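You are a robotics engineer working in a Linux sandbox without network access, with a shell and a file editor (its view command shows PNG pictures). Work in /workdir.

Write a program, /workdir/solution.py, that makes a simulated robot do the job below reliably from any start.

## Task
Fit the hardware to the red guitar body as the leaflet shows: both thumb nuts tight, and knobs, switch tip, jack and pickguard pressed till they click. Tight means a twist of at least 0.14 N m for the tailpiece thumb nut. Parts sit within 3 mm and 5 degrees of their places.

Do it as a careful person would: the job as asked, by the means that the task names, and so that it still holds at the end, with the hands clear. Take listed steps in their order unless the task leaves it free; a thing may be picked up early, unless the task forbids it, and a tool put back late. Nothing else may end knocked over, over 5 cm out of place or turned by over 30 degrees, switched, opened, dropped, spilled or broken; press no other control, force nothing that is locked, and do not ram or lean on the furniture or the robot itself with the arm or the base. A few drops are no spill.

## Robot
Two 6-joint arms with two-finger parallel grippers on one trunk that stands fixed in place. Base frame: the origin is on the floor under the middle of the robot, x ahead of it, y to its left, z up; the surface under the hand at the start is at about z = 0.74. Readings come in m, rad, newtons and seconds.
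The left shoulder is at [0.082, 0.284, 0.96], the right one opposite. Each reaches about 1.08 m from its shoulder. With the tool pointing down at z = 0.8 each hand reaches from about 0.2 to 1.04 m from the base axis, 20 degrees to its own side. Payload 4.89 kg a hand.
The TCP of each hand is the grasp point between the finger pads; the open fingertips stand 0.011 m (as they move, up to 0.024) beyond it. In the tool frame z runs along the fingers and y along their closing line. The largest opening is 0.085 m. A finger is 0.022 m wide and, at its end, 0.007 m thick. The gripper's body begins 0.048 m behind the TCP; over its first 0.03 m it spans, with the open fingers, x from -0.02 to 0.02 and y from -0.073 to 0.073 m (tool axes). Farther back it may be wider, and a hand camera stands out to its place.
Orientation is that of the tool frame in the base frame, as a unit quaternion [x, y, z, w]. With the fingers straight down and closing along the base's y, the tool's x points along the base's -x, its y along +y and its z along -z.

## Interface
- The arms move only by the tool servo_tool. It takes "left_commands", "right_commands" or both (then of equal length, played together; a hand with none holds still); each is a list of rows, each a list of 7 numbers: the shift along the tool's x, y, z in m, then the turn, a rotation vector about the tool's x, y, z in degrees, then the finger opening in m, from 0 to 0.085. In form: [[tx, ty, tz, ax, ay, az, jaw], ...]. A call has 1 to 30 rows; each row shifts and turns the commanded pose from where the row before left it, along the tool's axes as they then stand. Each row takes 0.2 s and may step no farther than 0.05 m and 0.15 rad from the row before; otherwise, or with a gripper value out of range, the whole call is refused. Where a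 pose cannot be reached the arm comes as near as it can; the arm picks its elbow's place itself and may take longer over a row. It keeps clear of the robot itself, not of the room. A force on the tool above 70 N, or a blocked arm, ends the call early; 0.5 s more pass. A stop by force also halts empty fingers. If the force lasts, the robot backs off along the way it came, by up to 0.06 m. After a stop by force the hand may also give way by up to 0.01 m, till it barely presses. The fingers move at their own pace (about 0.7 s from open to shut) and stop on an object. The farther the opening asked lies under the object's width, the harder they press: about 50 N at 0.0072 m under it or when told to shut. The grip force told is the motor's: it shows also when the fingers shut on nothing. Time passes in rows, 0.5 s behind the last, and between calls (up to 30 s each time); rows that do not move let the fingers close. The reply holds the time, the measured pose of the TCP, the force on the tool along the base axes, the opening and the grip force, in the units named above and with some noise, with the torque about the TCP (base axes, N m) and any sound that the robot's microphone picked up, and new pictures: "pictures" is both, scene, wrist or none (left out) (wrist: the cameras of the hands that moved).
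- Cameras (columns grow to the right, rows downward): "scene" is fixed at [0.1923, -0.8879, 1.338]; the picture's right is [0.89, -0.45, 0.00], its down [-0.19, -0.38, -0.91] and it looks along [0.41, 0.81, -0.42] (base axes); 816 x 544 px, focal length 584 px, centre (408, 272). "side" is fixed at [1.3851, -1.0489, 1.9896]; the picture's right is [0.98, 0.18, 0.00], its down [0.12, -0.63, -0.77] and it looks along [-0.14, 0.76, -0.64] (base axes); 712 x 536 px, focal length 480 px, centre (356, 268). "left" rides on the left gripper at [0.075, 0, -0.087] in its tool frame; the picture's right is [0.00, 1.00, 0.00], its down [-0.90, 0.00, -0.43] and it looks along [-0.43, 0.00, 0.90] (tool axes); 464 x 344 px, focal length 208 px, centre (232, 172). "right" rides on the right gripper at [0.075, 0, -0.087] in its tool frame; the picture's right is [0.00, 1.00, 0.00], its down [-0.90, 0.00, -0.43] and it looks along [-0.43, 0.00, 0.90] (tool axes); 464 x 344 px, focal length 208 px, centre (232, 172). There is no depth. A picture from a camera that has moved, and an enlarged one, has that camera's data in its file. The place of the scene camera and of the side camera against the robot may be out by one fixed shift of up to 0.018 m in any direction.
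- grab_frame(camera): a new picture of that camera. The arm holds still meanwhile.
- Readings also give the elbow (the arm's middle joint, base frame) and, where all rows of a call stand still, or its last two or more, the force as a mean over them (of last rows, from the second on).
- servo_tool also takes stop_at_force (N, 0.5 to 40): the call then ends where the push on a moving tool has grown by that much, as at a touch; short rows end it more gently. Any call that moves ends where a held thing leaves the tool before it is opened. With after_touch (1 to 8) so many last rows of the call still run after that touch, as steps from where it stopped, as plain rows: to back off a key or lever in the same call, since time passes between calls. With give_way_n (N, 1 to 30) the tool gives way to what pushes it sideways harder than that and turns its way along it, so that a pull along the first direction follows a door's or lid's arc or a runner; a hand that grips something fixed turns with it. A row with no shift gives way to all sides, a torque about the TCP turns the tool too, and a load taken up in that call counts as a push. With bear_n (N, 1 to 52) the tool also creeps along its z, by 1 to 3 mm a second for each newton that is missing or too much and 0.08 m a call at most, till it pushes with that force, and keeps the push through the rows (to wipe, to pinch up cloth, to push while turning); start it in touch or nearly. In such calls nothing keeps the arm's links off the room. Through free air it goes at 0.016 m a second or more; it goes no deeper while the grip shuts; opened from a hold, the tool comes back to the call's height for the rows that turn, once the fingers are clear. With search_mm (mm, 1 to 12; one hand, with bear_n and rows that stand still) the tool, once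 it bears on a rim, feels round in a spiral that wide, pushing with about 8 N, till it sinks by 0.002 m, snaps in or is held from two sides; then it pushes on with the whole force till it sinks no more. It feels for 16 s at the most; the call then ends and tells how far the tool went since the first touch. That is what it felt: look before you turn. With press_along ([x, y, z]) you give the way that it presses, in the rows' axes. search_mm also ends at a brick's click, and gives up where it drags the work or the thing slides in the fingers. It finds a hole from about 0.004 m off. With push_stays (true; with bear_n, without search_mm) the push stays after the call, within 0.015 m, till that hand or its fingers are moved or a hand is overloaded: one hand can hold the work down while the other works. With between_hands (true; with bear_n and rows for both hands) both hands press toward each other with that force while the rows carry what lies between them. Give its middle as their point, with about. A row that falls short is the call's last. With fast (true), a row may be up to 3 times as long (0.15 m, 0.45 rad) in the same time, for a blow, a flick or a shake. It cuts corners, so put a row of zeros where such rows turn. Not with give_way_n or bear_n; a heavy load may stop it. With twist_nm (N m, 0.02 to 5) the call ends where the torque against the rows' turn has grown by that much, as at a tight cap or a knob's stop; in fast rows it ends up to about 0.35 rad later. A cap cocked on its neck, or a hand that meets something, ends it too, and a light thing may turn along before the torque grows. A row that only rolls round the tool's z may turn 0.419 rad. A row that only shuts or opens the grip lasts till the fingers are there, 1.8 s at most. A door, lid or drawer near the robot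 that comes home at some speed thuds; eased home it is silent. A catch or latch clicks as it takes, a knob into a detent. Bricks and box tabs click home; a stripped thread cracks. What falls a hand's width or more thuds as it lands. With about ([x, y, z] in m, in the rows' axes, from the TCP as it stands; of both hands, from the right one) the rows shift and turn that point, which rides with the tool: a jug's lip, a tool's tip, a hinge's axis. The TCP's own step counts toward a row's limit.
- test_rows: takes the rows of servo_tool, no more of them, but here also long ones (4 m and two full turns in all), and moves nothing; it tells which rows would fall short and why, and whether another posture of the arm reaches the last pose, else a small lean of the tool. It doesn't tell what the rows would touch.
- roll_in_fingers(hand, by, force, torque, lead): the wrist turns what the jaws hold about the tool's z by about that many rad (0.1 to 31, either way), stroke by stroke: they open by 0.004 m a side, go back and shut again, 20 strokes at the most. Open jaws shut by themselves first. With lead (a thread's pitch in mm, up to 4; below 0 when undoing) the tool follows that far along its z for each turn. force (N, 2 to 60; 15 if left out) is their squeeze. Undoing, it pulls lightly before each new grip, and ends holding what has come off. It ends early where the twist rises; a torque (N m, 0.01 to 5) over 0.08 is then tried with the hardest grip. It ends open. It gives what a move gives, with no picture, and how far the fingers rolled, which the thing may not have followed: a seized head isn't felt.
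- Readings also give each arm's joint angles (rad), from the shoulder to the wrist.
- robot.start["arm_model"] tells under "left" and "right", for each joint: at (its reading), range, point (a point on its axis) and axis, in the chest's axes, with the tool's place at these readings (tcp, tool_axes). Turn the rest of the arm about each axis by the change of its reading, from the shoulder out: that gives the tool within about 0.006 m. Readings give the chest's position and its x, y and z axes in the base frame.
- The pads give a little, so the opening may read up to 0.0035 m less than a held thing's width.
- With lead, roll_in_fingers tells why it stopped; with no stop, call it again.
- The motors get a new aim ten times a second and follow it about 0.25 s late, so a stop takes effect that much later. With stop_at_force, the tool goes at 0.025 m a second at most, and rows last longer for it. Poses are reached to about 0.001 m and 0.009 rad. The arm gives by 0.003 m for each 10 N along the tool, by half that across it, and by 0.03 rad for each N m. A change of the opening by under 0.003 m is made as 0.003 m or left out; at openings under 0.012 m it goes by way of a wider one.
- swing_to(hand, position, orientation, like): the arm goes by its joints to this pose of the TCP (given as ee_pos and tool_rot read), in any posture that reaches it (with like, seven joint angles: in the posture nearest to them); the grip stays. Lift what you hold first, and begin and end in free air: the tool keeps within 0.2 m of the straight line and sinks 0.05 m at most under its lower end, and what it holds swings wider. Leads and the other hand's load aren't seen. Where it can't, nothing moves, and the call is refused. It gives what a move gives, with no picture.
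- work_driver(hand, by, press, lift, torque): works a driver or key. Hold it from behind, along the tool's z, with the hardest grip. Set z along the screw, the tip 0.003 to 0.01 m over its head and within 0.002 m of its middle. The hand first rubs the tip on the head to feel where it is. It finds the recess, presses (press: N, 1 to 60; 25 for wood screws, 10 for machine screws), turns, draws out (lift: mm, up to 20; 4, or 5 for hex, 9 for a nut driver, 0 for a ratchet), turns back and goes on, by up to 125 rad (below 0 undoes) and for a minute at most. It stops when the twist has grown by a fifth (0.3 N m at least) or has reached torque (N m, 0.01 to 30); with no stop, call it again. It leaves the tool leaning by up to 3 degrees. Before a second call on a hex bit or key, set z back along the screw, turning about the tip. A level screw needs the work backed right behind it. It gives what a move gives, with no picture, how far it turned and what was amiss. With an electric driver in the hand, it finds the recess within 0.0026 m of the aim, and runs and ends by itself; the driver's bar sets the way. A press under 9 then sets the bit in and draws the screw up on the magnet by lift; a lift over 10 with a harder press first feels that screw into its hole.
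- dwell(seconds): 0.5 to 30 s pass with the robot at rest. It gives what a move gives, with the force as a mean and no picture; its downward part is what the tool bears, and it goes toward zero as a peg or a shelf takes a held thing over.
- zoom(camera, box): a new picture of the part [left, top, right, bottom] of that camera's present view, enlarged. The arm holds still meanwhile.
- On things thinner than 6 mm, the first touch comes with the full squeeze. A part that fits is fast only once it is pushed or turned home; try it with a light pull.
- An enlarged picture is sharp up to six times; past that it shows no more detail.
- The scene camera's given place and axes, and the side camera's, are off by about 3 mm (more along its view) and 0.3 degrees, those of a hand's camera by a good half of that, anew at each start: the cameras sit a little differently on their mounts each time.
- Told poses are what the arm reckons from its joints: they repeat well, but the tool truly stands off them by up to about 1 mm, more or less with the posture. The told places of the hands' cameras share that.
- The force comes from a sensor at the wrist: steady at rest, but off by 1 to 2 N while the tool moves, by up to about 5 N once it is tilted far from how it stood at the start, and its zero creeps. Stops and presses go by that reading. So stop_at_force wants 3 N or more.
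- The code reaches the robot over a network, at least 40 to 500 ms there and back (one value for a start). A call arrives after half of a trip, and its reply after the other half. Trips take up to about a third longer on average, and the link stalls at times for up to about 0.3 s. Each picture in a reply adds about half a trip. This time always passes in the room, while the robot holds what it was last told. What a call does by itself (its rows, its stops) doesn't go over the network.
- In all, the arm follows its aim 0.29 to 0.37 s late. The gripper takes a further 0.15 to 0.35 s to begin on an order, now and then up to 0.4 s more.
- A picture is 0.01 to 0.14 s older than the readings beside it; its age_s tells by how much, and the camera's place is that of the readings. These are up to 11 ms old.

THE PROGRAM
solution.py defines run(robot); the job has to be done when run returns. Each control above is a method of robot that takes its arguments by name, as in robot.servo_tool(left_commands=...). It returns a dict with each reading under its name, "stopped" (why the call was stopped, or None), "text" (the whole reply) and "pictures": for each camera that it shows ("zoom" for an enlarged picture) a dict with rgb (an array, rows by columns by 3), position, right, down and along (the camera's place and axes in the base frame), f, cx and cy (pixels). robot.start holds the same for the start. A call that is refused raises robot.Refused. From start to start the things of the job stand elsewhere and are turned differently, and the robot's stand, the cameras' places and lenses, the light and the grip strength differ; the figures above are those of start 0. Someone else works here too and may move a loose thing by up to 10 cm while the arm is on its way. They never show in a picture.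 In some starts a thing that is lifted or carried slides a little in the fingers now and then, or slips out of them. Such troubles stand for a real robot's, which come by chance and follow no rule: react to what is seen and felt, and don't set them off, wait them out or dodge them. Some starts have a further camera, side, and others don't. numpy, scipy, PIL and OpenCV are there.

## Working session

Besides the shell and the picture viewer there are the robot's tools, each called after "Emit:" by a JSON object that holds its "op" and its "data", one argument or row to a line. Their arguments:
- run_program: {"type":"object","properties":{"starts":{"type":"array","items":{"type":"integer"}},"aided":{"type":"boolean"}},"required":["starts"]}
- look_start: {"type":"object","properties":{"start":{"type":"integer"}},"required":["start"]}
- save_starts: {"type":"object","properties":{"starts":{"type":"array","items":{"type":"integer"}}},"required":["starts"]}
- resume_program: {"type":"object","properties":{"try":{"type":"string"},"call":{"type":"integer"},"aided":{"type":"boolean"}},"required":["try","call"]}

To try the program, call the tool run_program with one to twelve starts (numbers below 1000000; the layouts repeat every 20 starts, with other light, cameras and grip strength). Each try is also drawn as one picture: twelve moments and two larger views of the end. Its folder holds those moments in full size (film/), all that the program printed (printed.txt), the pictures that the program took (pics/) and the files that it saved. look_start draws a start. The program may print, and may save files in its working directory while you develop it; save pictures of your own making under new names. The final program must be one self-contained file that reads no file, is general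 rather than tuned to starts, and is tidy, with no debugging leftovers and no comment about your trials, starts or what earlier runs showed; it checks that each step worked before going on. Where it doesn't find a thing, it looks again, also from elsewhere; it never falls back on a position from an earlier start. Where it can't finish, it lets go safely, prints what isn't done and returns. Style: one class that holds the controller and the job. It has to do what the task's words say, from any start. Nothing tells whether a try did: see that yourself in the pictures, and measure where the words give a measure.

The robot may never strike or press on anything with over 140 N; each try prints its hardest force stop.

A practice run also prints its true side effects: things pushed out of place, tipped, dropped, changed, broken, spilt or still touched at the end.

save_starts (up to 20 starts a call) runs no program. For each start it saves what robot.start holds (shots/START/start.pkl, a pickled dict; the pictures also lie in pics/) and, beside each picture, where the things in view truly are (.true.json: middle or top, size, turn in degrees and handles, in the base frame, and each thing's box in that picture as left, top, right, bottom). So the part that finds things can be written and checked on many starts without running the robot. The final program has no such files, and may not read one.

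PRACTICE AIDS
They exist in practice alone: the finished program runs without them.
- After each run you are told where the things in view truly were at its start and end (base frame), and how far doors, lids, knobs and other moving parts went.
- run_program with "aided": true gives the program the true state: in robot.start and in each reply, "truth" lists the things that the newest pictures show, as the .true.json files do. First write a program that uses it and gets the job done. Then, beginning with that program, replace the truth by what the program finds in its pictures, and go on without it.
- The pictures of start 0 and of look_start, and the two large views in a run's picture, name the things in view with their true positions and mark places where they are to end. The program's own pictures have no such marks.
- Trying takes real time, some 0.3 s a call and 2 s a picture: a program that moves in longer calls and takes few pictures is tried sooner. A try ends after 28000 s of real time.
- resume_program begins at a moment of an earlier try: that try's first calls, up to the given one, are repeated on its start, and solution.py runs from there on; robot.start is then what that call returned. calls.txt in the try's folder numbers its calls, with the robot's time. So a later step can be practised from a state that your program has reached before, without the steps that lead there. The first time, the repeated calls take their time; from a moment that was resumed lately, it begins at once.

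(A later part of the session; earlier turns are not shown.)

```bash
cd /workdir && cat src/f_find.py
```

```text
    # ------------------------------------------------------------ searching pictures

    def edge_pixels(self, view):
        """The picture's edges: their pixels, their directions and how clear they are."""
        image = self.smoothed(view, 1).astype(np.float32)
        dx, dy = (cv2.Sobel(image, cv2.CV_32F, *order) / 4 for order in ((1, 0), (0, 1)))
        xx, xy, yy = (dx * dx).sum(axis=2), (dx * dy).sum(axis=2), (dy * dy).sum(axis=2)
        slope = np.sqrt((xx + yy) / (0.25 + np.linalg.norm(image, axis=2) / 300))
        heading = np.arctan2(2 * xy, xx - yy) / 2
        across = np.dstack([np.cos(heading), np.sin(heading)])
        pixels = np.indices(slope.shape)[::-1].transpose(1, 2, 0) + 0.5
        ridge = (slope > 8) & (slope >= sample(slope, pixels + across)) & (slope > sample(slope, pixels - across))
        return pixels[ridge], across[ridge][:, ::-1] * [1, -1], slope[ridge] ** 2 / (slope[ridge] ** 2 + 14 ** 2)

    def chart(self, views, middle, half, grain):
        """Lays the edges of pictures taken from one place out on the level square round middle.

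        The chart has a layer of edge evidence for each of eight directions.
        """
        size, corner = int(2 * half / grain), middle[:2] - half
        layers, seen = np.zeros((8, size, size), np.uint8), np.zeros((size, size), np.uint8)
        for view in views:
            border = np.array([(0, 0), (1, 0), (1, 1), (0, 1)]) * view.rgb.shape[1::-1]
            outline = ((on_level(view, border, middle[2])[:, :2] - corner) / grain).clip(-9999, 9999)
            cv2.fillPoly(seen, [outline[:, ::-1].astype(np.int32)], 1)
            pixels, along, clear = view.edges = view.edges or self.edge_pixels(view)
            points = on_level(view, pixels, middle[2])[:, :2]
            cells = np.floor((points - corner) / grain).astype(int)
            layer = direction_layer(on_level(view, pixels + along, middle[2])[:, :2] - points)
            inside = ((cells >= 0) & (cells < size)).all(axis=1)
            np.maximum.at(layers, (layer[inside], *cells[inside].T), (255 * clear[inside]).astype(np.uint8))
        for layer in layers:
            layer[:] = np.max([share * cv2.dilate(layer, np.ones((width, width), np.uint8))
                               for share, width in ((1, 1), (0.85, 3), (0.45, 5))], axis=0)
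        layers = np.maximum(layers, ndimage.maximum_filter1d(layers, 3, axis=0, mode="wrap") // 4 * 3)
        busy = 0.4 * layers.mean(axis=0)
        for layer in layers:
            layer[:] = np.rint(LEVELS * np.where(seen, (layer - busy) / 222, 0.2).clip(0, 1))
        return SimpleNamespace(eye=views[0].pose[:3, 3], level=middle[2], corner=corner, grain=grain, layers=layers)

    def colour_map(self, views, ground):
        """The colours that pictures show at a grid of points, and which of the points they show."""
        rgb, seen = np.zeros(ground.shape, np.float32), np.zeros(ground.shape[:2], bool)
        for view in views:
            pixels = project(view, ground)
            inside = ((pixels > 0) & (pixels < view.rgb.shape[1::-1])).all(axis=2)
            rgb[inside] = sample(self.smoothed(view, 1), pixels)[inside]
            seen |= inside
        return rgb, seen

    def erase_known(self, view):
        """Drops the picture's edges that belong to things already found, so that they mislead no more."""
        known = np.zeros(view.rgb.shape[:2], np.uint8)

        def outline(points):
            return project(view, points).clip(-9999, 9999).astype(np.int32)

        for points in [self.clutter["stand"][::7]] + [place(part.pose, part.kind.corners) for part in self.loose]:
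            cv2.fillConvexPoly(known, cv2.convexHull(outline(points)), 1)
        cv2.polylines(known, [outline(place(self.bench, at_height(BOARD_OUTLINE, BOARD_LEVEL / MM) * MM))], True, 1)
        known = cv2.dilate(known | cord_coloured(view.rgb), np.ones((5, 5), np.uint8))
        edges = view.edges or self.edge_pixels(view)
        view.edges = tuple(column[known[tuple(edges[0].astype(int).T[::-1])] == 0] for column in edges)

    @staticmethod
    def outlines(kind, sights):
        """For each direction of sight, in the part's axes, evenly spread points of the edges that show."""
        nearest = (sights @ SIGHTS.T).argmax(axis=1)
        for k in set(nearest) - set(kind.outlines):
            index = visible_edges(kind.model, (0.25 + 3 * kind.radius) * SIGHTS[k])
            run = np.cumsum(kind.model.length[index])
            kind.outlines[k] = index[np.searchsorted(run, (np.arange(PROBES) + 0.5) / PROBES * run[-1])]
        return np.array([kind.outlines[k] for k in nearest])

    def match_outlines(self, kind, chart, rotations, centres):
        """Edge evidence for the part in each attitude, at each shift within a window round its centre."""
        index = self.outlines(kind, np.einsum("nij,ni->nj", rotations, unit(chart.eye - centres)))
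        rays = kind.model.points[index] @ rotations.transpose(0, 2, 1) + (centres - chart.eye)[:, None]
        tangents = kind.model.tangents[index] @ rotations.transpose(0, 2, 1)
        layer = direction_layer(tangents[..., :2] - rays[..., :2] * tangents[..., 2:] / rays[..., 2:])
        points = chart.eye[:2] + rays[..., :2] * (chart.level - chart.eye[2]) / rays[..., 2:]
        cells = np.floor((points - chart.corner) / chart.grain).astype(int) - WINDOW // 2
        windows = np.lib.stride_tricks.sliding_window_view(chart.layers, (WINDOW, WINDOW), axis=(1, 2))
        cells = cells.clip(0, windows.shape[1] - 1)
        total = np.zeros((len(rotations), WINDOW, WINDOW), np.uint8)
        for k in range(PROBES):
            total += windows[layer[:, k], cells[:, k, 0], cells[:, k, 1]]
        return total

    def best_matches(self, kind, charts, spot, rotations, count=1):
        """The best few (evidence, pose) of a part that rests on the spot's level, in the window round it."""
        centres = spot - (rotations[:, 2] @ kind.corners.T).min(axis=1)[:, None] * UP
        evidence = np.zeros((len(rotations), WINDOW, WINDOW), np.uint16)
        for chart in charts:
            evidence += self.match_outlines(kind, chart, rotations, centres)
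            peaks = evidence.reshape(len(rotations), -1).max(axis=1)
            keep = np.argsort(-peaks)[:max(len(peaks) // 4, 12 * count)]
            evidence, rotations, centres = evidence[keep], rotations[keep], centres[keep]
        matches = []
        for grid, rotation, centre in zip(evidence, rotations, centres):
            if len(matches) < count and all(unlike(kind, rotation, pose[:3, :3]) for _, pose in matches):
                shift = (np.array(np.unravel_index(grid.argmax(), grid.shape)) - WINDOW // 2) * charts[0].grain
                matches.append((grid.max() / (LEVELS * PROBES * len(charts)),
                                frame(centre + np.r_[shift, 0], rotation)))
        return matches

    def floors(self, point, radius):
        """The levels on which a part at this place may rest."""
        heights = self.terrain.ground[self.cells(point + radius * SIGHTS[::5])]
        levels, counts = np.unique(heights.round(3), return_counts=True)
        return levels[counts > 2]

    @staticmethod
    def shows(view, point):
        pixel = project(view, point)
        return bool(((pixel > 0) & (pixel < view.rgb.shape[1::-1])).all())

    def has_colour(self, kind, pose, views):
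        """Whether the part's main body shows in its kind's colour."""
        shape = kind.model.solids[0]
        corners = shape.corners[np.linspace(0, len(shape.corners) - 1, 24).astype(int)]
        points = place(pose, shape.centre + 0.65 * (corners - shape.centre))
        colours = [sample(self.smoothed(view, 1), project(view, point)[None, None])[0, 0]
                   for view in views for point in points if self.shows(view, point)]
        return bool(colours) and bool(coloured(np.median(colours, axis=0)[None, None], *kind.colour)[0, 0])

    def footing(self, kind, pose):
        """How far the part floats over the ground, and how far its middle overhangs the points it rests on."""
        points = place(pose, kind.skin)
        least, most = (points[:, 2] - ground[self.cells(points)] for ground in self.terrain.ground_limits[::-1])
        gap = np.clip(0, np.partition(least, 3)[3], np.partition(most, 3)[3])
        contacts = cv2.convexHull((points[least < gap + 1.5 * MM, :2] / MM).astype(np.float32))
        return gap, max(-cv2.pointPolygonTest(contacts, tuple(pose[:2, 3] / MM), True), 0) * MM

    def rate(self, kind, pose, views):
        """A sighting: a pose weighed by the edges that it explains and by how likely a part is to lie so."""
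        share, length = self.agreement(kind.model, pose, views)
        length *= len(views) / len({view.pose[:3, 3].round(2).tobytes() for view in views})
        gap, overhang = self.footing(kind, pose)
        doubt = min(max(abs(gap) - 2.5 * MM, 0) / 0.03, 0.15) + min(overhang / 0.04, 0.1)
        doubt += kind.upright_bias * min(1 - pose[2, 2], 1.5)
        return SimpleNamespace(kind=kind, pose=pose, share=share, sure=False,
                               rating=(share - 0.3) * min(length / kind.edge_length, 1.2) - doubt)

    def best_stations(self, stations, point):
        """The numbers of the nearest three places from which a picture shows the point."""
        showing = [k for k, views in enumerate(stations) if any(self.shows(view, point) for view in views)]
        return sorted(showing, key=lambda k: np.linalg.norm(stations[k][0].pose[:3, 3] - point))[:3]

    def identify(self, kind, stations, point):
        """The pose that suits the pictures best for a part of this kind near the point, with its rating."""
        stations = [[view for view in stations[k]
                     if any(self.shows(view, point + kind.radius * sight) for sight in SIGHTS[::10])]
                    for k in self.best_stations(stations, point)]
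        charts = [self.chart(views, point, kind.radius + 0.03, 0.8 * MM) for views in stations]
        views, seeds = sum(stations, []), []
        for rotations, count in ((kind.upright, 1), (kind.likely, 2), (kind.possible, 4)):
            matches = [match for level in self.floors(point, kind.radius)
                       for match in self.best_matches(kind, charts, np.r_[point[:2], level], rotations, count)]
            seeds += [pose for _, pose in sorted(matches, key=lambda match: -match[0])[:count]]
        poses = [self.fit(kind.model, seed, views, (2.5, 1.5, 0.9, 0.6), (seed, np.eye(3), (6, 6, 2, 5, 5, 10)))
                 for seed in seeds]
        poses.append(self.fit(kind.model, seeds[0], views, (2.5, 1.5, 0.9, 0.6),
                              (seeds[0], np.eye(3), (6, 6, 1, 0.2, 0.2, 10))))
        rated = [self.rate(kind, pose, views) for pose in poses]
        rated[-1].rating += 0.04
        best = max(rated, key=lambda one: one.rating)
        return best if best.share > 0.42 and best.rating > 0.04 and self.has_colour(kind, best.pose, views) else None

    def candidates(self, kind, stations, matches, tried):
        """Yields the vacant places not tried yet that look like this kind of part, the likeliest first."""
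        mistaken = [point for other, point in self.mistaken if other is kind]
        for evidence, pose in sorted(matches, key=lambda match: -match[0]):
            point = pose[:3, 3]
            views = sum((stations[k] for k in self.best_stations(stations, point)), [])
            if (evidence > 0.33 and all(np.linalg.norm(point - other) > 0.016 for other in tried + mistaken)
                    and self.is_vacant(kind, pose, 10 * MM) and self.has_colour(kind, pose, views)):
                tried.append(point)
                yield point

    def is_vacant(self, kind, pose, tolerance):
        """Whether a part could lie so without cutting deeply into anything on the map."""
        points = place(pose, kind.skin)
        cells = self.cells(points)
        depth = np.maximum(self.terrain.things[cells] - 2 * MM, self.terrain.ground[cells] - tolerance) - points[:, 2]
        return (depth > 0).mean() < 0.2

    def on_body(self, point):
        return self.terrain.ground[self.cells(point)] > self.bench[2, 3] - 0.01

    def may_lie(self, kind, point):
        """A part is looked for on the body only if one of its kind was lost there."""
        near = kind is self.lost.kind and np.linalg.norm((point - self.lost.point)[:2]) < 0.12
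        return near or not self.on_body(point)

    def rough_matches(self, kind, spots):
        """Yields the best match at each spot for each level on which the part may rest there."""
        for spot, charts in spots:
            levels = self.floors(spot, max(kind.radius, 0.02))
            for level in levels[levels < self.bench[2, 3] - 0.01 * (1 if kind is not self.lost.kind else -1)]:
                rotations = kind.propped if level < levels[-1] else kind.likely
                for evidence, pose in self.best_matches(kind, charts, np.r_[spot[:2], level], rotations):
                    if self.may_lie(kind, pose[:3, 3]):
                        yield evidence, pose

    def busy_spots(self, stations, spots):
        """Pairs each of the spots at which edges show with the charts that show it best."""
        charts = [self.chart(views, np.r_[views[0].pose[:2, 3] + (0.15, 0), spots[0, 2]], 0.42, 1.3 * MM)
                  for views in stations]
        paired = [(spot, [charts[k] for k in self.best_stations(stations, spot)]) for spot in spots
                  if self.terrain.near[self.cells(spot)] < self.bench[2, 3] + 0.03]
        return [(spot, chosen) for spot, chosen in paired if any(self.has_edges(chart, spot) for chart in chosen)]

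    def find_parts(self, stations, spots):
        """Looks round the spots for all things that are not accounted for, the plain cases first."""
        tried = {name: [] for name in self.kinds}
        for extra in (1, 3, 8):
            self.assign(CLEAR)
            kinds = [kind for kind in self.kinds.values() if self.missing(kind) and (kind.grips or extra < 8)]
            if extra > 1:
                for view in sum(stations, []):
                    self.erase_known(view)
            busy = self.busy_spots(stations, spots) if kinds else []
            for kind in kinds:
                points = self.candidates(kind, stations, list(self.rough_matches(kind, busy)), tried[kind.name])
                found = [self.identify(kind, stations, point)
                         for point in itertools.islice(points, self.missing(kind) + extra)]
                self.sightings += [one for one in found if one and self.may_lie(kind, one.pose[:3, 3])]
        self.assign()

    @staticmethod
    def weight(sighting):
        return sighting.sure + sighting.share + sighting.rating + 0.3 * sighting.kind.edge_length

    def assign(self, least=0.0):
        """Picks the best sightings that go together as the loose things on the table."""
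        self.loose = []
        self.map_terrain()
        for one in sorted(self.sightings, key=self.weight, reverse=True):
            wanted = self.wanted(one.kind) > sum(part.kind is one.kind for part in self.loose)
            if one.sure or (wanted and one.rating > least and self.is_vacant(one.kind, one.pose, 6 * MM)):
                self.loose.append(one)
                self.map_terrain()

    @staticmethod
    def has_edges(chart, spot):
        row, column = ((spot[:2] - chart.corner) / chart.grain).astype(int)
        return (chart.layers[:, max(row - 28, 0):row + 28, max(column - 28, 0):column + 28] >= LEVELS - 1).sum() > 20

    def wanted(self, kind):
        """How many of this kind may still lie about."""
        count = sum(step.kind is kind and step.fitted is None for step in self.steps) if kind.grips else 8
        return count - sum(held.kind is kind for held in self.held.values() if held)

    def missing(self, kind):
        """How many of this kind have not been seen clearly."""
        clear = sum(part.kind is kind and (part.sure or part.rating > CLEAR) for part in self.loose)
        return max(self.wanted(kind) - clear, 0)

    def find_cords(self, stations, spots):
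        """Points on the patch cords: the strong colours that all stations show on the bare table."""
        ground = level_grid(spots.min(axis=0) - 0.1, spots.max(axis=0) + 0.1, 2 * MM,
                            self.bench[2, 3] + TABLE_LEVEL + 5 * MM)
        colours, seen = zip(*[self.colour_map(views, ground) for views in stations])
        votes = sum(ndimage.binary_dilation(cord_coloured(rgb)) for rgb in colours)
        points = ground[votes >= np.maximum(np.sum(seen, axis=0), 2)]
        return points[self.terrain.far[self.cells(points)] < points[:, 2] + 0.003]

    def find_large(self, kind, views, spots, rotations):
        """The best (share, pose) for a large thing that stands at one of the spots."""
        middle = (spots.min(axis=0) + spots.max(axis=0)) / 2
        charts = [self.chart([view], middle, np.abs(spots - middle).max() + 0.3, 2.2 * MM) for view in views]
        matches = [match for spot in spots for match in self.best_matches(kind, charts, spot, rotations)]
        seeds = [pose for _, pose in sorted(matches, key=lambda match: -match[0])[:4]]
        return self.best_fit(kind.model, seeds, views, (8, 5, 3, 2, 1.2), (20, 20, 8, 0.2, 0.2, 5))

    def find_body(self, views):
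        """Finds the body at the largest red patch of the pictures; tells whether it is there."""
        ground = level_grid((0.3, -0.5), (1.25, 0.5), 4 * MM, TABLE_HEIGHT - TABLE_LEVEL)
        rgb = self.colour_map(views, ground)[0]
        red = coloured(rgb, (0, 0.6, 0.3), (14, 1, 1)) | coloured(rgb, (345, 0.6, 0.3), (360, 1, 1))
        labels, count = ndimage.label(ndimage.binary_opening(red, iterations=3))
        if not count:
            return False
        centre = ground[labels == 1 + np.bincount(labels[labels > 0] - 1).argmax()].mean(axis=0)
        spots = centre + lattice((-0.06, -0.06, 0), (0.06, 0.06, 0), 0.06)
        body = shape_of("body", body_drawing(), 2.0, corners=np.zeros((1, 3)))
        share, pose = self.find_large(body, views, spots, bar_attitudes((0,), (0,), 1.5, 360))
        if share > 0.4:
            self.body = pose
        return share > 0.4

    def find_stand(self, views):
        """Finds the leaflet's stand behind the board and returns points all over it, or None."""
        spots = place(self.bench, at_height(lattice((-0.13, 0.2), (0.13, 0.32), 0.065), TABLE_LEVEL + 3 * MM))
        rotations = np.array([self.bench[:3, :3] @ turn("z", yaw) for yaw in range(-35, 36)])
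        share, pose = self.find_large(shape_of("stand", stand_drawing(110), 4.0), views, spots, rotations)
        if share < 0.35:
            return None
        ground = lattice((-0.213, -0.003), (0.213, 0.195), 2.5 * MM)
        return place(pose, np.c_[ground, np.minimum(0.012 + ground[:, 1] * np.tan(np.radians(63)), 0.27)])

    def find_bench(self, views):
        """Finds the board under the body and the stand behind it; tells whether they are there."""
        prior = (levelled(self.body), np.eye(3), (20, 20, 0.1, 0.01, 0.01, 5))
        self.bench = levelled(self.fit(edge_model(board_drawing(), 4.0), prior[0], views, (16, 10, 6, 3, 2, 1.2), prior))
        self.map_ground()
        stand = self.find_stand(views)
        if stand is not None:
            self.clutter["stand"] = stand
            self.map_terrain()
        return stand is not None
```

```bash
cd /workdir && cat src/g_plan.py
```

```text
    # ------------------------------------------------------------ the room on the table

    @staticmethod
    def cells(points):
        """The terrain map's rows and columns, one a millimetre, under these points."""
        index = np.rint((np.asarray(points)[..., :2] - MAP_CORNER) / MM).astype(int).clip(0, MAP_SIZE - 1)
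        return index[..., 0], index[..., 1]

    def map_ground(self):
        """Maps the heights of table, board and body, also with their edges drawn in and pushed out a little."""
        level = self.bench[2, 3]
        ground = np.full(MAP_SIZE, level + TABLE_LEVEL, np.float32)
        slabs = [(self.bench, BOARD_OUTLINE, BOARD_LEVEL)]
        slabs += [(self.bench, outline, BOARD_LEVEL + height * MM) for outline, height in FIXTURES]
        for pose, outline, top in slabs + [(self.body, BODY_OUTLINE, 0.0)]:
            rows, columns = self.cells(place(pose, at_height(outline, 0) * MM))
            cv2.fillPoly(ground, [np.c_[columns, rows].astype(np.int32)], float(level + top))
        limits = [grow(ground, np.ones((5, 5), np.uint8)) for grow in (cv2.erode, cv2.dilate)]
        self.terrain = SimpleNamespace(ground=ground, ground_limits=limits)

    def map_terrain(self, without=None):
        """Maps the height of all that is known on the table, but for one part."""
        fittings = self.body_on_map()
        clouds = [*self.clutter.values(), place(fittings, self.body_skin)]
        clouds += [place(part.pose, part.kind.skin) for part in self.loose if part is not without]
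        clouds += [place(fittings @ step.fitted, step.kind.skin) for step in self.steps if step.fitted is not None]
        points, terrain = np.vstack(clouds), self.terrain
        things = np.zeros(MAP_SIZE, np.float32)
        np.maximum.at(things, self.cells(points), points[:, 2].astype(np.float32))
        heights = np.maximum(things, terrain.ground)
        terrain.things, terrain.near, terrain.wide, terrain.far = (
            cv2.dilate(layer, np.ones((size, size), np.uint8))
            for layer, size in ((things, 3), (heights, 3), (heights, 7), (heights, 19)))

    def body_on_map(self):
        return shifted(self.body, (self.bench[2, 3] - self.body[2, 3]) * UP)

    def height_over(self, heights, poses, points):
        """For each pose, how far the lowest of the points placed by it lies above a map."""
        lows = []
        for first in range(0, len(poses), 500):
            some = poses[first:first + 500]
            world = points @ some[:, :3, :3].transpose(0, 2, 1) + some[:, None, :3, 3]
            lows.append((world[..., 2] - heights[self.cells(world)]).min(axis=1))
        return np.concatenate(lows)

    def room(self, tools, opening, wide=False):
        """The clearance under the hand at each tool pose."""
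        fingers, rest = hand_points(opening)
        return np.minimum(self.height_over(self.terrain.wide if wide else self.terrain.near, tools, fingers),
                          self.height_over(self.terrain.far, tools, rest) - 3 * MM)

    def room_on_way(self, hand, tools):
        """The clearance of the hand and its load in passing, with an allowance for parts not seen yet."""
        held = self.held[hand]
        points = np.vstack(hand_points(held.width if held else max(self.jaw[hand], self.opening(hand))))
        if held:
            points = np.vstack([points, place(held.pose, held.kind.skin[::4])])
        return self.height_over(np.maximum(self.terrain.far, self.bench[2, 3] - 0.01), tools, points)

    def way_is_free(self, tool, opening, direction):
        tools = np.array([shifted(tool, direction * far) for far in (0.005, 0.012, 0.022, 0.04)])
        return self.room(tools, opening).min() > 0

    def can_reach(self, hand, *tools):
        for tool in tools:
            key = (hand, *np.rint(tool[:3, 3] / 0.008), *np.rint(tool[:3, ::2].ravel() / 0.06))
            if key not in self.reachable:
                self.reachable[key] = self.solve(hand, tool) is not None
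            if not self.reachable[key]:
                return False
        return True

    def can_take(self, hand, tool, spread):
        """Whether the hand can come up to this grip along its fingers, and lift from there."""
        back = -tool[:3, 2]
        return (self.can_reach(hand, tool, shifted(tool, 0.04 * back), shifted(tool, 0.05 * UP))
                and self.way_is_free(tool, spread, back))

    # ------------------------------------------------------------ choosing grips

    @staticmethod
    def lean_cost(tools):
        lean = np.degrees(np.arccos(np.clip(-tools[..., 2, 2], -1, 1)))
        return np.where(lean < 62, lean / 25 + (lean / 45) ** 4, np.inf)

    def yaw_cost(self, hand, tools):
        """Favours the camera on the robot's side of the hand."""
        outward = unit((tools[..., :3, 3] - self.shoulder(hand))[..., :2])
        return 0.4 * (1 + (tools[..., :2, 0] * outward).sum(axis=-1))

    def pick_options(self, part):
        """The grips for which there is room round the part: their indices, tool poses, openings and costs."""
        grips = part.kind.grips
        gap = self.height_over(self.terrain.ground, part.pose[None], part.kind.skin)[0]
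        tools = shifted(part.pose, -gap * UP if abs(gap) < 3 * MM else 0) @ grips.approach
        costs = grips.cost + self.lean_cost(tools)
        spreads = np.zeros(len(costs))
        sizes = np.c_[grips.width, grips.span].round(3)
        for width, span in np.unique(sizes, axis=0):
            index = np.flatnonzero((sizes == (width, span)).all(axis=1) & np.isfinite(costs))
            if len(index):
                pads = np.vstack([lattice(*box, 1.0) for box in hand_boxes(width)[:4]])
                index = index[self.height_over(self.terrain.ground, tools[index], pads) > 0.4 * MM]
            for extra, wide, cost in ((14, True, 0), (8, True, 0.7), (8, False, 2), (4, False, 4)):
                if len(index):
                    free = self.room(tools[index], span + extra * MM, wide) > 0.4 * MM
                    spreads[index[free]] = span + extra * MM
                    costs[index[free]] += cost
                    index = index[~free]
        for tool in self.failed_grips:
            alike = (np.einsum("nij,ij->n", tools[:, :3, :3], tool[:3, :3]) > 2.9)
            costs[alike & (np.linalg.norm(tools[:, :3, 3] - tool[:3, 3], axis=1) < 0.012)] += 3
        index = np.flatnonzero(spreads)
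        return index, tools[index], spreads[index], costs[index]

    def seat_of(self, step):
        """Where the step's part belongs, in the body's axes; knobs and tip go by the plate as it was fitted."""
        plate = next(other for other in self.steps if other.kind.name == "control plate")
        if step.kind.name in ("knob", "switch tip") and plate.fitted is not None:
            return plate.fitted @ inverse(plate.seat) @ step.seat
        return step.seat

    def seating(self, hand, step, grip, width):
        """The best way round to seat a part held by this grip: (cost, turn, way left at release), or None."""
        kind = step.kind
        spins = [turn("z", around) for around in range(0, 360, 15)] if kind.round else [np.eye(3)]
        turns = np.array([frame(rotation=one @ other) for one in spins for other in kind.turns])
        tools = self.body_on_map() @ self.seat_of(step) @ turns @ grip
        costs = self.lean_cost(tools) + self.yaw_cost(hand, tools)
        if kind.screws:
            centred = np.linalg.norm(inverse(grip)[:2, 3]) < 1.5 * MM
            costs[(tools[:, 2, 2] > -np.cos(np.radians(4))) | (not centred)] = np.inf
        index = np.flatnonzero(np.isfinite(costs))
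        if not len(index):
            return None
        short = np.maximum(0.5 * MM - self.room(tools[index], width + 6 * MM), 0)
        costs = costs[index] + short / (2 * MM) + (self.room(tools[index], width + 6 * MM, True) + short < 0)
        for k in np.argsort(costs):
            tool = tools[index[k]]
            if short[k] < 0.35 * kind.entry * MM and self.can_reach(hand, tool, shifted(tool, 0.04 * UP)):
                return SimpleNamespace(cost=costs[k], turn=turns[index[k]], short=short[k])
        return None

    def attitudes(self, kind, grips, widths, lying):
        """For each grip the best way to set the part down: its pose over a floor at z = 0, and the cost.

        The part ends upright or, if lying is set, on its side. It may be let go
        leaning a little, or just above the floor, where the fingers need the room.
        """
        ups = [UP, -UP][:1 + (kind.name == "thumb nut")]
        if lying:
            sides = unit(np.cross(grips[:, :3, 1], UP)) if kind.round else np.array([0.0, 1, 0])
            ups = [sides, -sides]
        corners = np.vstack([lattice(*box, 1.0) for box in hand_boxes(np.median(widths) + 4 * MM)])
        corners[32:] += 0.006 * np.sign(corners[32:]) * [1, 1, 0]
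        best = np.full(len(grips), np.inf), np.tile(np.eye(4), (len(grips), 1, 1))
        for up, lean in itertools.product(ups, range(0, kind.steady + 1, 10)):
            up = np.broadcast_to(up, (len(grips), 3))
            toward = unit(-grips[:, :3, 2] + up * (up * grips[:, :3, 2]).sum(axis=1, keepdims=True) + 1e-6)
            z = unit(up * np.cos(np.radians(lean)) + toward * np.sin(np.radians(lean)))
            x = unit(np.cross(grips[:, :3, 1], z))
            poses = np.tile(np.eye(4), (len(grips), 1, 1))
            poses[:, :3, :3] = np.stack([x, np.cross(z, x), z], axis=1)
            poses[:, 2, 3] = -(z @ kind.corners.T).min(axis=1)
            tools = poses @ grips
            drop = np.maximum(0.8 * MM - (tools[:, 2, :3] @ corners.T).min(axis=1) - tools[:, 2, 3], 0)
            poses[:, 2, 3] += drop
            costs = self.lean_cost(tools) + 2 * lean / kind.steady + np.where(drop < 0.012, drop / (1.2 * MM), np.inf)
            better = costs < best[0]
            best[0][better], best[1][better] = costs[better], poses[better]
        return best

    def landing_spots(self, hand, point, step):
        """Free places on the board, best first, from which a hand can take the part on to its seat."""
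        spots = place(self.bench, at_height(lattice((-370, -165), (390, 125), 15), BOARD_LEVEL / MM) * MM)
        even = np.abs(self.terrain.near - spots[0, 2]) < 1 * MM
        space = cv2.distanceTransform(even.astype(np.uint8), cv2.DIST_L2, 5)[self.cells(spots)] * MM
        within = {one: np.linalg.norm((np.vstack([spots, (self.body @ step.seat)[:3, 3]]) - self.shoulder(one))[:, :2],
                                      axis=1) < UPRIGHT_REACH for one in HANDS}
        onward = np.any([within[one][:-1] & within[one][-1] for one in HANDS], axis=0)
        costs = np.linalg.norm(spots - point, axis=1) + 12 * np.maximum(0.05 - space, 0)
        costs += 2.0 * ~onward + 1.0 * ~within[hand][:-1]
        chosen = []
        for k in np.argsort(costs):
            if space[k] > 0.022 and all(np.linalg.norm(spots[k] - other) > 0.04 for other in chosen):
                chosen.append(spots[k])
        return chosen[:6]

    def landing(self, hand, kind, spots, attitude, grip, width, drop=1.5 * MM):
        """The part's pose for letting it go at the first spot and turn that suit, or None."""
        skin = kind.skin[::3]
        for spot in spots:
            poses = np.array([frame(spot, self.bench[:3, :3] @ turn("z", around)) @ attitude
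                              for around in range(0, 360, 15)])
            rise = np.maximum(-self.height_over(self.terrain.near, poses, skin),
                              0.5 * MM - self.room(poses @ grip, width + 6 * MM, True)).clip(0)
            under = self.terrain.ground[self.cells(skin @ poses[:, :3, :3].transpose(0, 2, 1) + spot)]
            free = (rise < drop) & (under.min(axis=1) > spot[2] - 1 * MM)
            poses[:, 2, 3] += rise
            tools = poses @ grip
            for k in np.argsort(self.yaw_cost(hand, tools) + rise / (2 * MM)):
                if free[k] and self.can_take(hand, tools[k], width + 6 * MM):
                    return poses[k]
        return None

    @staticmethod
    def hands_clash(giver, width, taker, spread, margin=3 * MM):
        """Whether the hands would touch as one comes up to the part and the other draws back from it."""
        boxes, points = hand_boxes(width + 8 * MM), np.vstack(hand_points(spread))
        between = inverse(giver) @ taker
        poses = [between @ frame(shift) for shift in [(0, 0, 0), (0, 0, -0.02), *TAKER_LOOKS]]
        poses += [shifted(between, (0, 0, back)) for back in (0.02, 0.05)]
        return any(in_boxes(place(pose, points), boxes, margin).any() for pose in poses)

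    def meeting(self, giver, kind, spots, grips, widths):
        """The part's pose, low over a free spot, in which both hands reach their grips from their own sides."""
        up = -unit(grips[0][:3, 2] + grips[1][:3, 2])
        left = unit(grips[1][:3, 2] - grips[0][:3, 2]) * SIDE[giver]
        for spot, yaw, tilt in itertools.product(spots, (0, 25, -25), (0, 15, -15)):
            pose = frame(spot, turn("z", yaw) @ turn("y", tilt) @ np.array([np.cross(left, up), left, up]))
            rooms = [self.room((pose @ grip)[None], width + 0.025, True)[0] for grip, width in zip(grips, widths)]
            pose[2, 3] += 0.018 - min(*rooms, self.height_over(self.terrain.far, pose[None], kind.skin[::4])[0])
            ways = [[pose @ grip @ frame((0, 0, -back)) for back in (0, 0.12)] for grip in grips]
            if pose[2, 3] < spot[2] + 0.1 and self.can_reach(giver, *ways[0]) and self.can_reach(OTHER[giver], *ways[1]):
                return pose
        return None

    def passing(self, giver, step, grip, width, spots):
        """The other hand's best grip for taking the held part over in the air and seating it, or None."""
        kind, taker = step.kind, OTHER[giver]
        grips = kind.grips
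        apart = np.degrees(np.arccos(np.clip(grips.pose[:, :3, 2] @ grip[:3, 2], -1, 1)))
        costs = grips.cost + self.lean_cost(grips.pose) + np.maximum(apart - 90, 0) / 20
        costs[(apart < 60) | (apart > 135) | (grips.width < THIN)] = np.inf
        best = None
        for k in np.argsort(costs)[:400]:
            if not np.isfinite(costs[k]) or (best and costs[k] >= best.cost):
                break
            spread = grips.width[k] + 14 * MM
            key = (kind.name, taker, k)
            if key not in self.seatings:
                self.seatings[key] = self.seating(taker, step, grips.pose[k], grips.width[k])
            seating = self.seatings[key]
            if seating is None or self.hands_clash(grip, width, grips.pose[k], spread):
                continue
            cost = costs[k] + seating.cost - self.lean_cost(grips.pose[k])
            if best is None or cost < best.cost:
                pose = self.meeting(giver, kind, spots, (grip, grips.pose[k]), (width, grips.width[k]))
                if pose is not None:
                    best = SimpleNamespace(cost=cost, aim="seat", pose=pose, grip=grips.pose[k],
                                           approach=grips.pose[k], width=grips.width[k], spread=spread)
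        return best

    def plan(self, part, step, favoured=None):
        """Chooses hand and grip: straight to the seat if that goes well, else to the board or to the other hand.

        Returns None if the part can't be taken where it lies.
        """
        self.map_terrain(without=part)
        kind, self.seatings = part.kind, {}
        index, tools, spreads, costs = self.pick_options(part)
        grips, widths = kind.grips.pose[index], kind.grips.width[index]
        if not len(index):
            return None
        onward = {"seat": np.min([self.lean_cost(frame(rotation=one) @ grips) for one in kind.turns], axis=0)}
        attitudes, detour = {}, DETOUR + 2 * self.detours
        aims = [] if kind.name == "pickguard" else ["upright"]
        if kind.round and not kind.screws and part.pose[2, 2] < -0.5:
            aims.append("lying")
        for aim in aims:
            cost, attitudes[aim] = self.attitudes(kind, grips, widths, aim == "lying")
            onward[aim] = cost + detour + 2 * DETOUR * (aim == "lying")
        if not kind.round:
            onward["pass"] = np.full(len(grips), detour + 2.0)
        best = SimpleNamespace(cost=np.inf)
        for aim, hand in itertools.product(onward, HANDS):
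            distance = np.linalg.norm(tools[:, :3, 3] - self.shoulder(hand), axis=1)
            bounds = costs + onward[aim] + self.yaw_cost(hand, tools) + 3 * distance - 2 * (hand == favoured)
            spots, tried = None if aim == "seat" else self.landing_spots(hand, part.pose[:3, 3], step), 0
            for k in np.argsort(bounds)[:3000]:
                if bounds[k] >= best.cost or tried > (600 if aim == "seat" else 40):
                    break
                if not self.can_take(hand, tools[k], spreads[k]):
                    continue
                tried += 1
                if aim == "seat":
                    seating = self.seating(hand, step, grips[k], widths[k])
                    cost = bounds[k] - onward[aim][k] + seating.cost if seating else np.inf
                elif aim == "pass":
                    passing = self.passing(hand, step, grips[k], widths[k], spots)
                    cost = bounds[k] + passing.cost - 2 if passing else np.inf
                else:
                    pose = self.landing(hand, kind, spots, attitudes[aim][k], grips[k], widths[k])
                    cost = np.inf if pose is None else bounds[k]
                if cost < best.cost:
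                    best = SimpleNamespace(cost=cost, aim=aim, hand=hand, grip=grips[k], width=widths[k],
                                           approach=kind.grips.approach[index[k]], spread=spreads[k])
        return best if np.isfinite(best.cost) else None

    def taking_cost(self, kind, pose):
        """The cost of the best grip that either hand can get on a part that lies so."""
        _, tools, spreads, costs = self.pick_options(SimpleNamespace(kind=kind, pose=pose))
        return next((costs[k] for k in np.argsort(costs)[:300]
                     if any(self.can_take(hand, tools[k], spreads[k]) for hand in HANDS)), 30)

    def pushing(self, hand, part, shift):
        """The tool's pose, just behind the part, from which the shut fingers can push it by shift, or None."""
        middle, points = part.pose[:3, 3], place(part.pose, part.kind.skin[::2])
        heading = heading_of(middle - self.shoulder(hand))
        for tilt, yaw, roll in itertools.product((0, 15, 30, 45), (0, 30, -30, 60, -60), (0, 90, -90, 180)):
            axes = pointing_down(heading + yaw, tilt) @ turn("z", roll)
            tool = frame(middle - fingertip_reach(0) * axes[:, 2], axes)
            while in_boxes(place(inverse(tool), points), hand_boxes(0), 3 * MM).any():
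                tool = shifted(tool, -shift / 20)
            way = np.array([shifted(tool, share * shift) for share in np.linspace(0, 1, 9)])
            if self.room(way, 0).min() > 0.5 * MM and self.can_reach(hand, tool, way[-1], shifted(tool, 0.04 * UP)):
                return tool
        return None

    def plan_push(self, part):
        """The hand, its first pose and the shift of a push that leaves the part easier to take."""
        self.map_terrain(without=part)
        points, options = place(part.pose, part.kind.skin), []
        for shift in (turn("z", around) @ (PUSH, 0, 0) for around in range(0, 360, 20)):
            way = points + np.linspace(0, 1, 9)[:, None, None] * shift
            caught = (way[..., 2] < self.terrain.near[self.cells(way)] - 2.5 * MM).sum(axis=1)
            offset = (part.pose[:3, 3] + shift - self.bench[:3, 3])[:2]
            if caught.max() <= caught[0] + 2 and (np.abs(offset) < (0.26, 0.5)).all():
                cost = self.taking_cost(part.kind, shifted(part.pose, shift))
                options.append((cost + 10 * np.linalg.norm(offset), shift))
        nearest = self.nearest_hand(part.pose[:3, 3])
        for _, shift in sorted(options, key=lambda option: option[0]):
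            for hand in (nearest, OTHER[nearest]):
                tool = self.pushing(hand, part, shift)
                if tool is not None:
                    return hand, tool, shift
        raise RuntimeError(f"no way found to get at the {part.kind.name}")
```

```bash
cd /workdir && sed -n 1,260p src/h_steps.py
```

```text
    # ------------------------------------------------------------ looking about

    def station(self, hand, eye, axes):
        """The tool's pose that puts its camera at the eye."""
        return frame(eye - axes @ self.mount[hand][:3, 3], axes)

    def whole_picture(self, hand):
        return self.zoom(hand, np.r_[0, 0, self.camera(hand, np.eye(4)).size])

    def overview(self, hand, attempt):
        """Calibrates the hand's camera and takes a picture of the table from high up."""
        eye = np.array([0.56 + 0.03 * (attempt % 3), (0.17 + 0.03 * attempt) * SIDE[hand], TABLE_HEIGHT + 0.43])
        tool = self.station(hand, eye, pointing_down(-12 * SIDE[hand], 14))
        self.go(hand, self.line(self.tool(hand), tool, 0.04), rest=3)
        self.calibrated[hand] = self.calibrated[hand] or self.calibrate(hand)
        return self.whole_picture(hand)

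    def take_bearings(self):
        """Finds the body, the board and the leaflet's stand; tells whether they are there."""
        for attempt in range(6):
            with contextlib.suppress(*TROUBLES):
                views = [self.overview(hand, attempt) for hand in HANDS]
                if all(self.calibrated.values()) and self.find_body(views) and self.find_bench(views):
                    return True
        return False

    def side_of(self, point):
        return HANDS[int(point[1] < self.bench[1, 3])]

    def scan(self, hand):
        """Pictures of that hand's half of the table from four stations, a little different ones each time."""
        self.use(hand)
        self.jaw[hand] = OPEN
        shift = 0.03 * np.sin(np.array([2.4, -1.1]) * self.scans[hand])
        self.scans[hand] += 1
        width, height = self.camera(hand, np.eye(4)).size
        stations = []
        for out, ahead, tilt in ((0.19, -0.17, 0), (0.19, -0.07, 9), (0.33, -0.07, 9), (0.33, -0.17, 0)):
            eye = self.bench[:3, 3] + (ahead + shift[1], out * SIDE[hand] + shift[0], 0.32)
            self.travel(hand, self.station(hand, eye, pointing_down(0, tilt)), 0.03)
            stations.append([self.zoom(hand, np.array([u, v, u + 0.345, v + 0.345]) * [width, height, width, height])
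                             for u, v in itertools.product((0, 0.3275, 0.655), (0, 0.26))])
        return stations

    def survey(self):
        """Searches anew those halves of the table on which something may have changed."""
        self.search({hand: self.scan(hand) for hand in HANDS if hand in self.stale})
        self.stale.clear()

    def search(self, stations):
        spots = self.bench[:3, 3] + at_height(lattice((-0.26, -0.54), (0.3, 0.54), 0.04), BOARD_LEVEL + 0.008)
        halves = {hand: spots[(spots[:, 1] - self.bench[1, 3]) * SIDE[hand] > -0.03] for hand in stations}
        self.sightings = [one for one in self.sightings if self.side_of(one.pose[:3, 3]) not in stations
                          or (one.sure and self.on_body(one.pose[:3, 3]))]
        self.find_parts(sum(stations.values(), []), np.unique(np.vstack(list(halves.values())), axis=0))
        for hand in stations:
            self.clutter[hand] = self.find_cords(stations[hand], halves[hand])
        self.map_terrain()

    def viewpoints(self, hand, target, height, offsets):
        """Tool poses, all turned alike, that put the camera at these offsets (outward, sideways) over the target."""
        heading = heading_of(target - self.shoulder(hand))
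        for back, tilt, rise in ((0, 0, 0), (0.04, 10, 0), (0.08, 20, 0), (0, 0, 0.05), (0.12, 28, 0.02),
                                 (0.16, 34, 0.04), (0.16, 20, 0.1), (0.24, 35, 0.1)):
            eyes = [target + turn("z", heading) @ (out - back, side, height + rise) for out, side in offsets]
            tools = np.array([self.station(hand, eye, pointing_down(heading, tilt)) for eye in eyes])
            if self.room(tools, OPEN, True).min() > 0.02 and self.can_reach(hand, *tools):
                return tools
        raise RuntimeError(f"the {hand} hand has no view of that place")

    def look_round(self, hand, target, *radii):
        """Pictures of a place from three sides, enlarged to each radius."""
        self.use(hand)
        self.jaw[hand] = OPEN
        self.map_terrain()
        views = []
        for tool in self.viewpoints(hand, target, 0.18, ((0.0, 0.075), (-0.085, 0), (0.0, -0.075))):
            self.travel(hand, tool)
            views += [self.zoom_on(hand, target + radius * SIGHTS) for radius in radii]
        return views

    def nearest_hand(self, point):
        return min(HANDS, key=lambda hand: np.linalg.norm(point - self.shoulder(hand)))

    def note(self, kind, pose):
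        """Enters a part whose place is known."""
        self.sightings.append(SimpleNamespace(kind=kind, pose=pose, share=1.0, rating=1.0, sure=True))
        self.assign()

    def forget(self, part):
        """Drops a sighting, and those that lost to it at its place."""
        outline = cKDTree(place(part.pose, part.kind.skin)[:, :2])
        self.sightings = [one for one in self.sightings if one is not part and (
            any(one is other for other in self.loose) or outline.query(one.pose[:2, 3])[0] > 4 * MM)]
        self.assign()

    def lose(self, kind, point):
        """Notes that a part has gone from a place, so that the table round it is searched again."""
        self.lost = SimpleNamespace(kind=kind, point=point)
        self.stale |= {self.side_of(point + (0, aside, 0)) for aside in (-0.08, 0.08)}

    def inspect(self, part):
        """Measures a loose part from close by and returns the hand that looked."""
        kind, point = part.kind, part.pose[:3, 3]
        hand = self.nearest_hand(point)
        views = self.look_round(hand, point, kind.radius + 0.008)
        self.map_terrain(without=part)
        seen = self.identify(kind, [[view] for view in views], point)
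        if seen and not (seen.rating > 0.12 - 0.04 * self.vain_searches and self.is_vacant(kind, seen.pose, 6 * MM)):
            seen = None
        if part.sure and self.on_body(point):
            again = self.rate(kind, self.fit(kind.model, part.pose, views), views)
            seen = again if again.share > (seen.share - 0.03 if seen else 0.45) else seen
        if seen is None:
            self.sightings = [one for one in self.sightings if one is not part]
            self.assign()
            if part.sure or part.rating > CLEAR:
                self.lose(kind, point)
            else:
                self.mistaken.append((kind, point))
            raise RuntimeError(f"the {kind.name} is not where it was expected")
        part.pose, part.sure = self.fit(kind.model, seen.pose, views, (1, 0.6, 0.4)), True
        return hand

    def choose_part(self, step):
        """A loose part for this step, the one that lies best; searches the table where that is called for."""
        if self.stale:
            self.survey()
        parts = [part for part in self.loose if part.kind is step.kind]
        if parts:
            return min(parts, key=self.awkwardness)
        self.vain_searches += 1
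        self.stale = set(HANDS)
        if self.vain_searches % 2 == 0:
            self.mistaken.clear()
            step.placed, step.hand = self.seat_of(step), self.nearest_hand((self.body @ step.seat)[:3, 3])
        raise RuntimeError(f"no {step.kind.name} is in sight")

    def awkwardness(self, part):
        """Prefers the part that was seen clearly and stands upright, near the robot and clear of others."""
        point = part.pose[:3, 3]
        upright = max((part.pose[:3, :3] @ same)[2, 2] for same in part.kind.turns)
        gaps = [np.linalg.norm(other.pose[:3, 3] - point) - other.kind.radius for other in self.loose if other is not part]
        failures = sum(np.linalg.norm(tool[:3, 3] - point) < 0.05 for tool in self.failed_grips)
        return point[0] - upright + 10 * max(0.04 - min(gaps, default=1), 0) + 0.3 * failures - 5 * min(part.rating, CLEAR)

    def assembly(self, without=None):
        """The edge model of the body with all that is fitted to it."""
        pieces = body_drawing()
        for step in self.steps:
            if step.fitted is not None and step is not without:
                pieces += [placed(piece, step.fitted[:3, :3], step.fitted[:3, 3] / MM) for piece in step.kind.drawing]
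        return edge_model(pieces, 2.0)

    def refit_body(self, views, without=None):
        """Measures the body anew in these pictures."""
        model, seeds, spreads = self.assembly(without), [levelled(self.body)], (3, 3, 1, 0.04, 0.04, 1)
        share, pose = self.best_fit(model, seeds, views, (3, 2, 1.2, 0.8, 0.5), spreads)
        if share < 0.75:
            seeds += [shifted(seeds[0], shift) for shift in lattice((-0.004, -0.004, 0), (0.004, 0.004, 0), 1.0)]
            share, pose = self.best_fit(model, seeds, views, (5, 3, 2, 1.2, 0.8, 0.5), spreads)
        self.body_doubted = share < 0.4
        if self.body_doubted:
            raise RuntimeError("the body is not where it was expected")
        self.body = pose

    def locate_body(self, hand, near):
        """Measures the body round a place on it, from where the hand now holds a part."""
        held, views = self.held[hand], []
        for side in (-1, 1):
            middle = near + self.tool(hand)[:3, :3] @ (0.02, 0.045 * side, 0)
            views.append(self.zoom_on(hand, middle + lattice((-0.05, -0.05, 0), (0.05, 0.05, 0), 1.0)))
            views[-1].blockers += [moved(views[-1].tool @ held.pose, shape) for shape in held.kind.model.solids.values()]
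        self.refit_body(views)

    def look_for_body(self, hand):
        """Finds the body again from above."""
        self.use(hand)
        views = []
        for tool in self.viewpoints(hand, self.body[:3, 3], 0.32, ((-0.1, 0.08), (-0.1, -0.08))):
            self.travel(hand, tool, 0.03)
            views.append(self.whole_picture(hand))
        if not self.find_body(views):
            raise RuntimeError("the body is not in sight")
        self.body_doubted = False
        self.map_ground()
        self.map_terrain()

    # ------------------------------------------------------------ taking and setting down

    def pick(self, part, plan):
        """Grasps the part, after a last look from just behind the grip, and lifts it."""
        hand, kind = plan.hand, part.kind
        self.use(hand)
        self.map_terrain()
        self.jaw[hand] = min(plan.spread + 0.012, OPEN)
        goal = part.pose @ plan.approach
        self.travel(hand, goal @ frame((0, 0, -0.04)), 6 * MM)
        self.servo(hand, [], rest=2)
        view = self.zoom_on(hand, place(part.pose, kind.corners), 10 * MM)
        sight = aligning(UP, unit(part.pose[:3, 3] - view.pose[:3, 3]))
        pose = self.fit(kind.model, part.pose, [view], prior=(part.pose, sight, (3, 3, 0.4, 1.5, 1.5, 4)))
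        if self.agreement(kind.model, pose, [view])[0] < 0.36:
            self.failed_grips.append(goal)
            raise RuntimeError(f"the {kind.name} is no longer where it was")
        part.pose = pose
        self.grasp(hand, kind, pose, plan)
        self.forget(part)
        if self.feel(hand, shifted(self.tool(hand), 0.035 * UP), 12, 5 * MM) and not self.is_empty(hand):
            self.failed_grips.append(goal)
            self.servo(hand, self.line(self.tool(hand), pose @ plan.approach, 2 * MM), rest=1)
            self.let_go(hand)
            self.note(kind, pose)
            raise RuntimeError(f"the {kind.name} is stuck")
        self.measure_held(hand)

    def grasp(self, hand, kind, pose, plan):
        """Brings the open fingers up to a part and shuts them on it."""
        goal = pose @ plan.approach
        self.jaw[hand] = plan.spread
        self.settle(hand, goal @ frame((0, 0, -0.022)))
        if not self.feel(hand, goal, 5, 1.5 * MM):
            self.settle(hand, goal)
        elif self.missed(hand, goal) < 3 * MM:
            self.servo(hand, [shifted(self.tool(hand), 0.6 * MM * UP)], rest=2)
        if self.missed(hand, goal) < 3.6 * MM:
            self.set_jaw(hand, 0.0)
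        if self.jaw[hand] or not -4.5 * MM < self.opening(hand) - plan.width < 5 * MM:
            self.failed_grips.append(goal)
            self.set_jaw(hand, plan.spread)
            self.withdraw(hand)
            raise RuntimeError(f"the fingers missed the {kind.name}")
        grip = inverse(plan.grip) @ plan.approach @ inverse(self.tool(hand)) @ pose
        grip[1, 3] = inverse(plan.grip)[1, 3]
        self.held[hand] = SimpleNamespace(kind=kind, pose=grip, width=plan.width, aim=plan.aim, share=0.0, tries=0,
                                          gone=False)

    def push(self, part):
        """Pushes a part that can't be taken where it lies a little way with the shut fingers."""
        hand, tool, shift = self.plan_push(part)
        self.detours += 1
        self.use(hand)
        self.map_terrain()
        self.set_jaw(hand, 0.0)
        self.travel(hand, shifted(tool, 0.03 * UP), 6 * MM)
        if not self.feel(hand, tool, 5, 2 * MM):
            self.feel(hand, shifted(tool, shift), 8, 2 * MM)
            gone = (self.tool(hand) - tool)[:3, 3] @ unit(shift)
            part.pose = shifted(part.pose, max(gone - 4 * MM, 0) * unit(shift))
            self.glide(hand, shifted(self.tool(hand), -3 * MM * unit(shift)))
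        self.glide(hand, shifted(self.tool(hand), 0.04 * UP), 0.01)

    def pass_over(self, giver, step):
        """Gives the held part to the other hand, low over the board; tells whether there was a way to."""
        held, taker = self.held[giver], OTHER[giver]
        spots = self.landing_spots(giver, self.tool(giver)[:3, 3], step)
        plan = self.passing(giver, step, inverse(held.pose), held.width, spots)
        held.tries += 1
        if plan is None:
```

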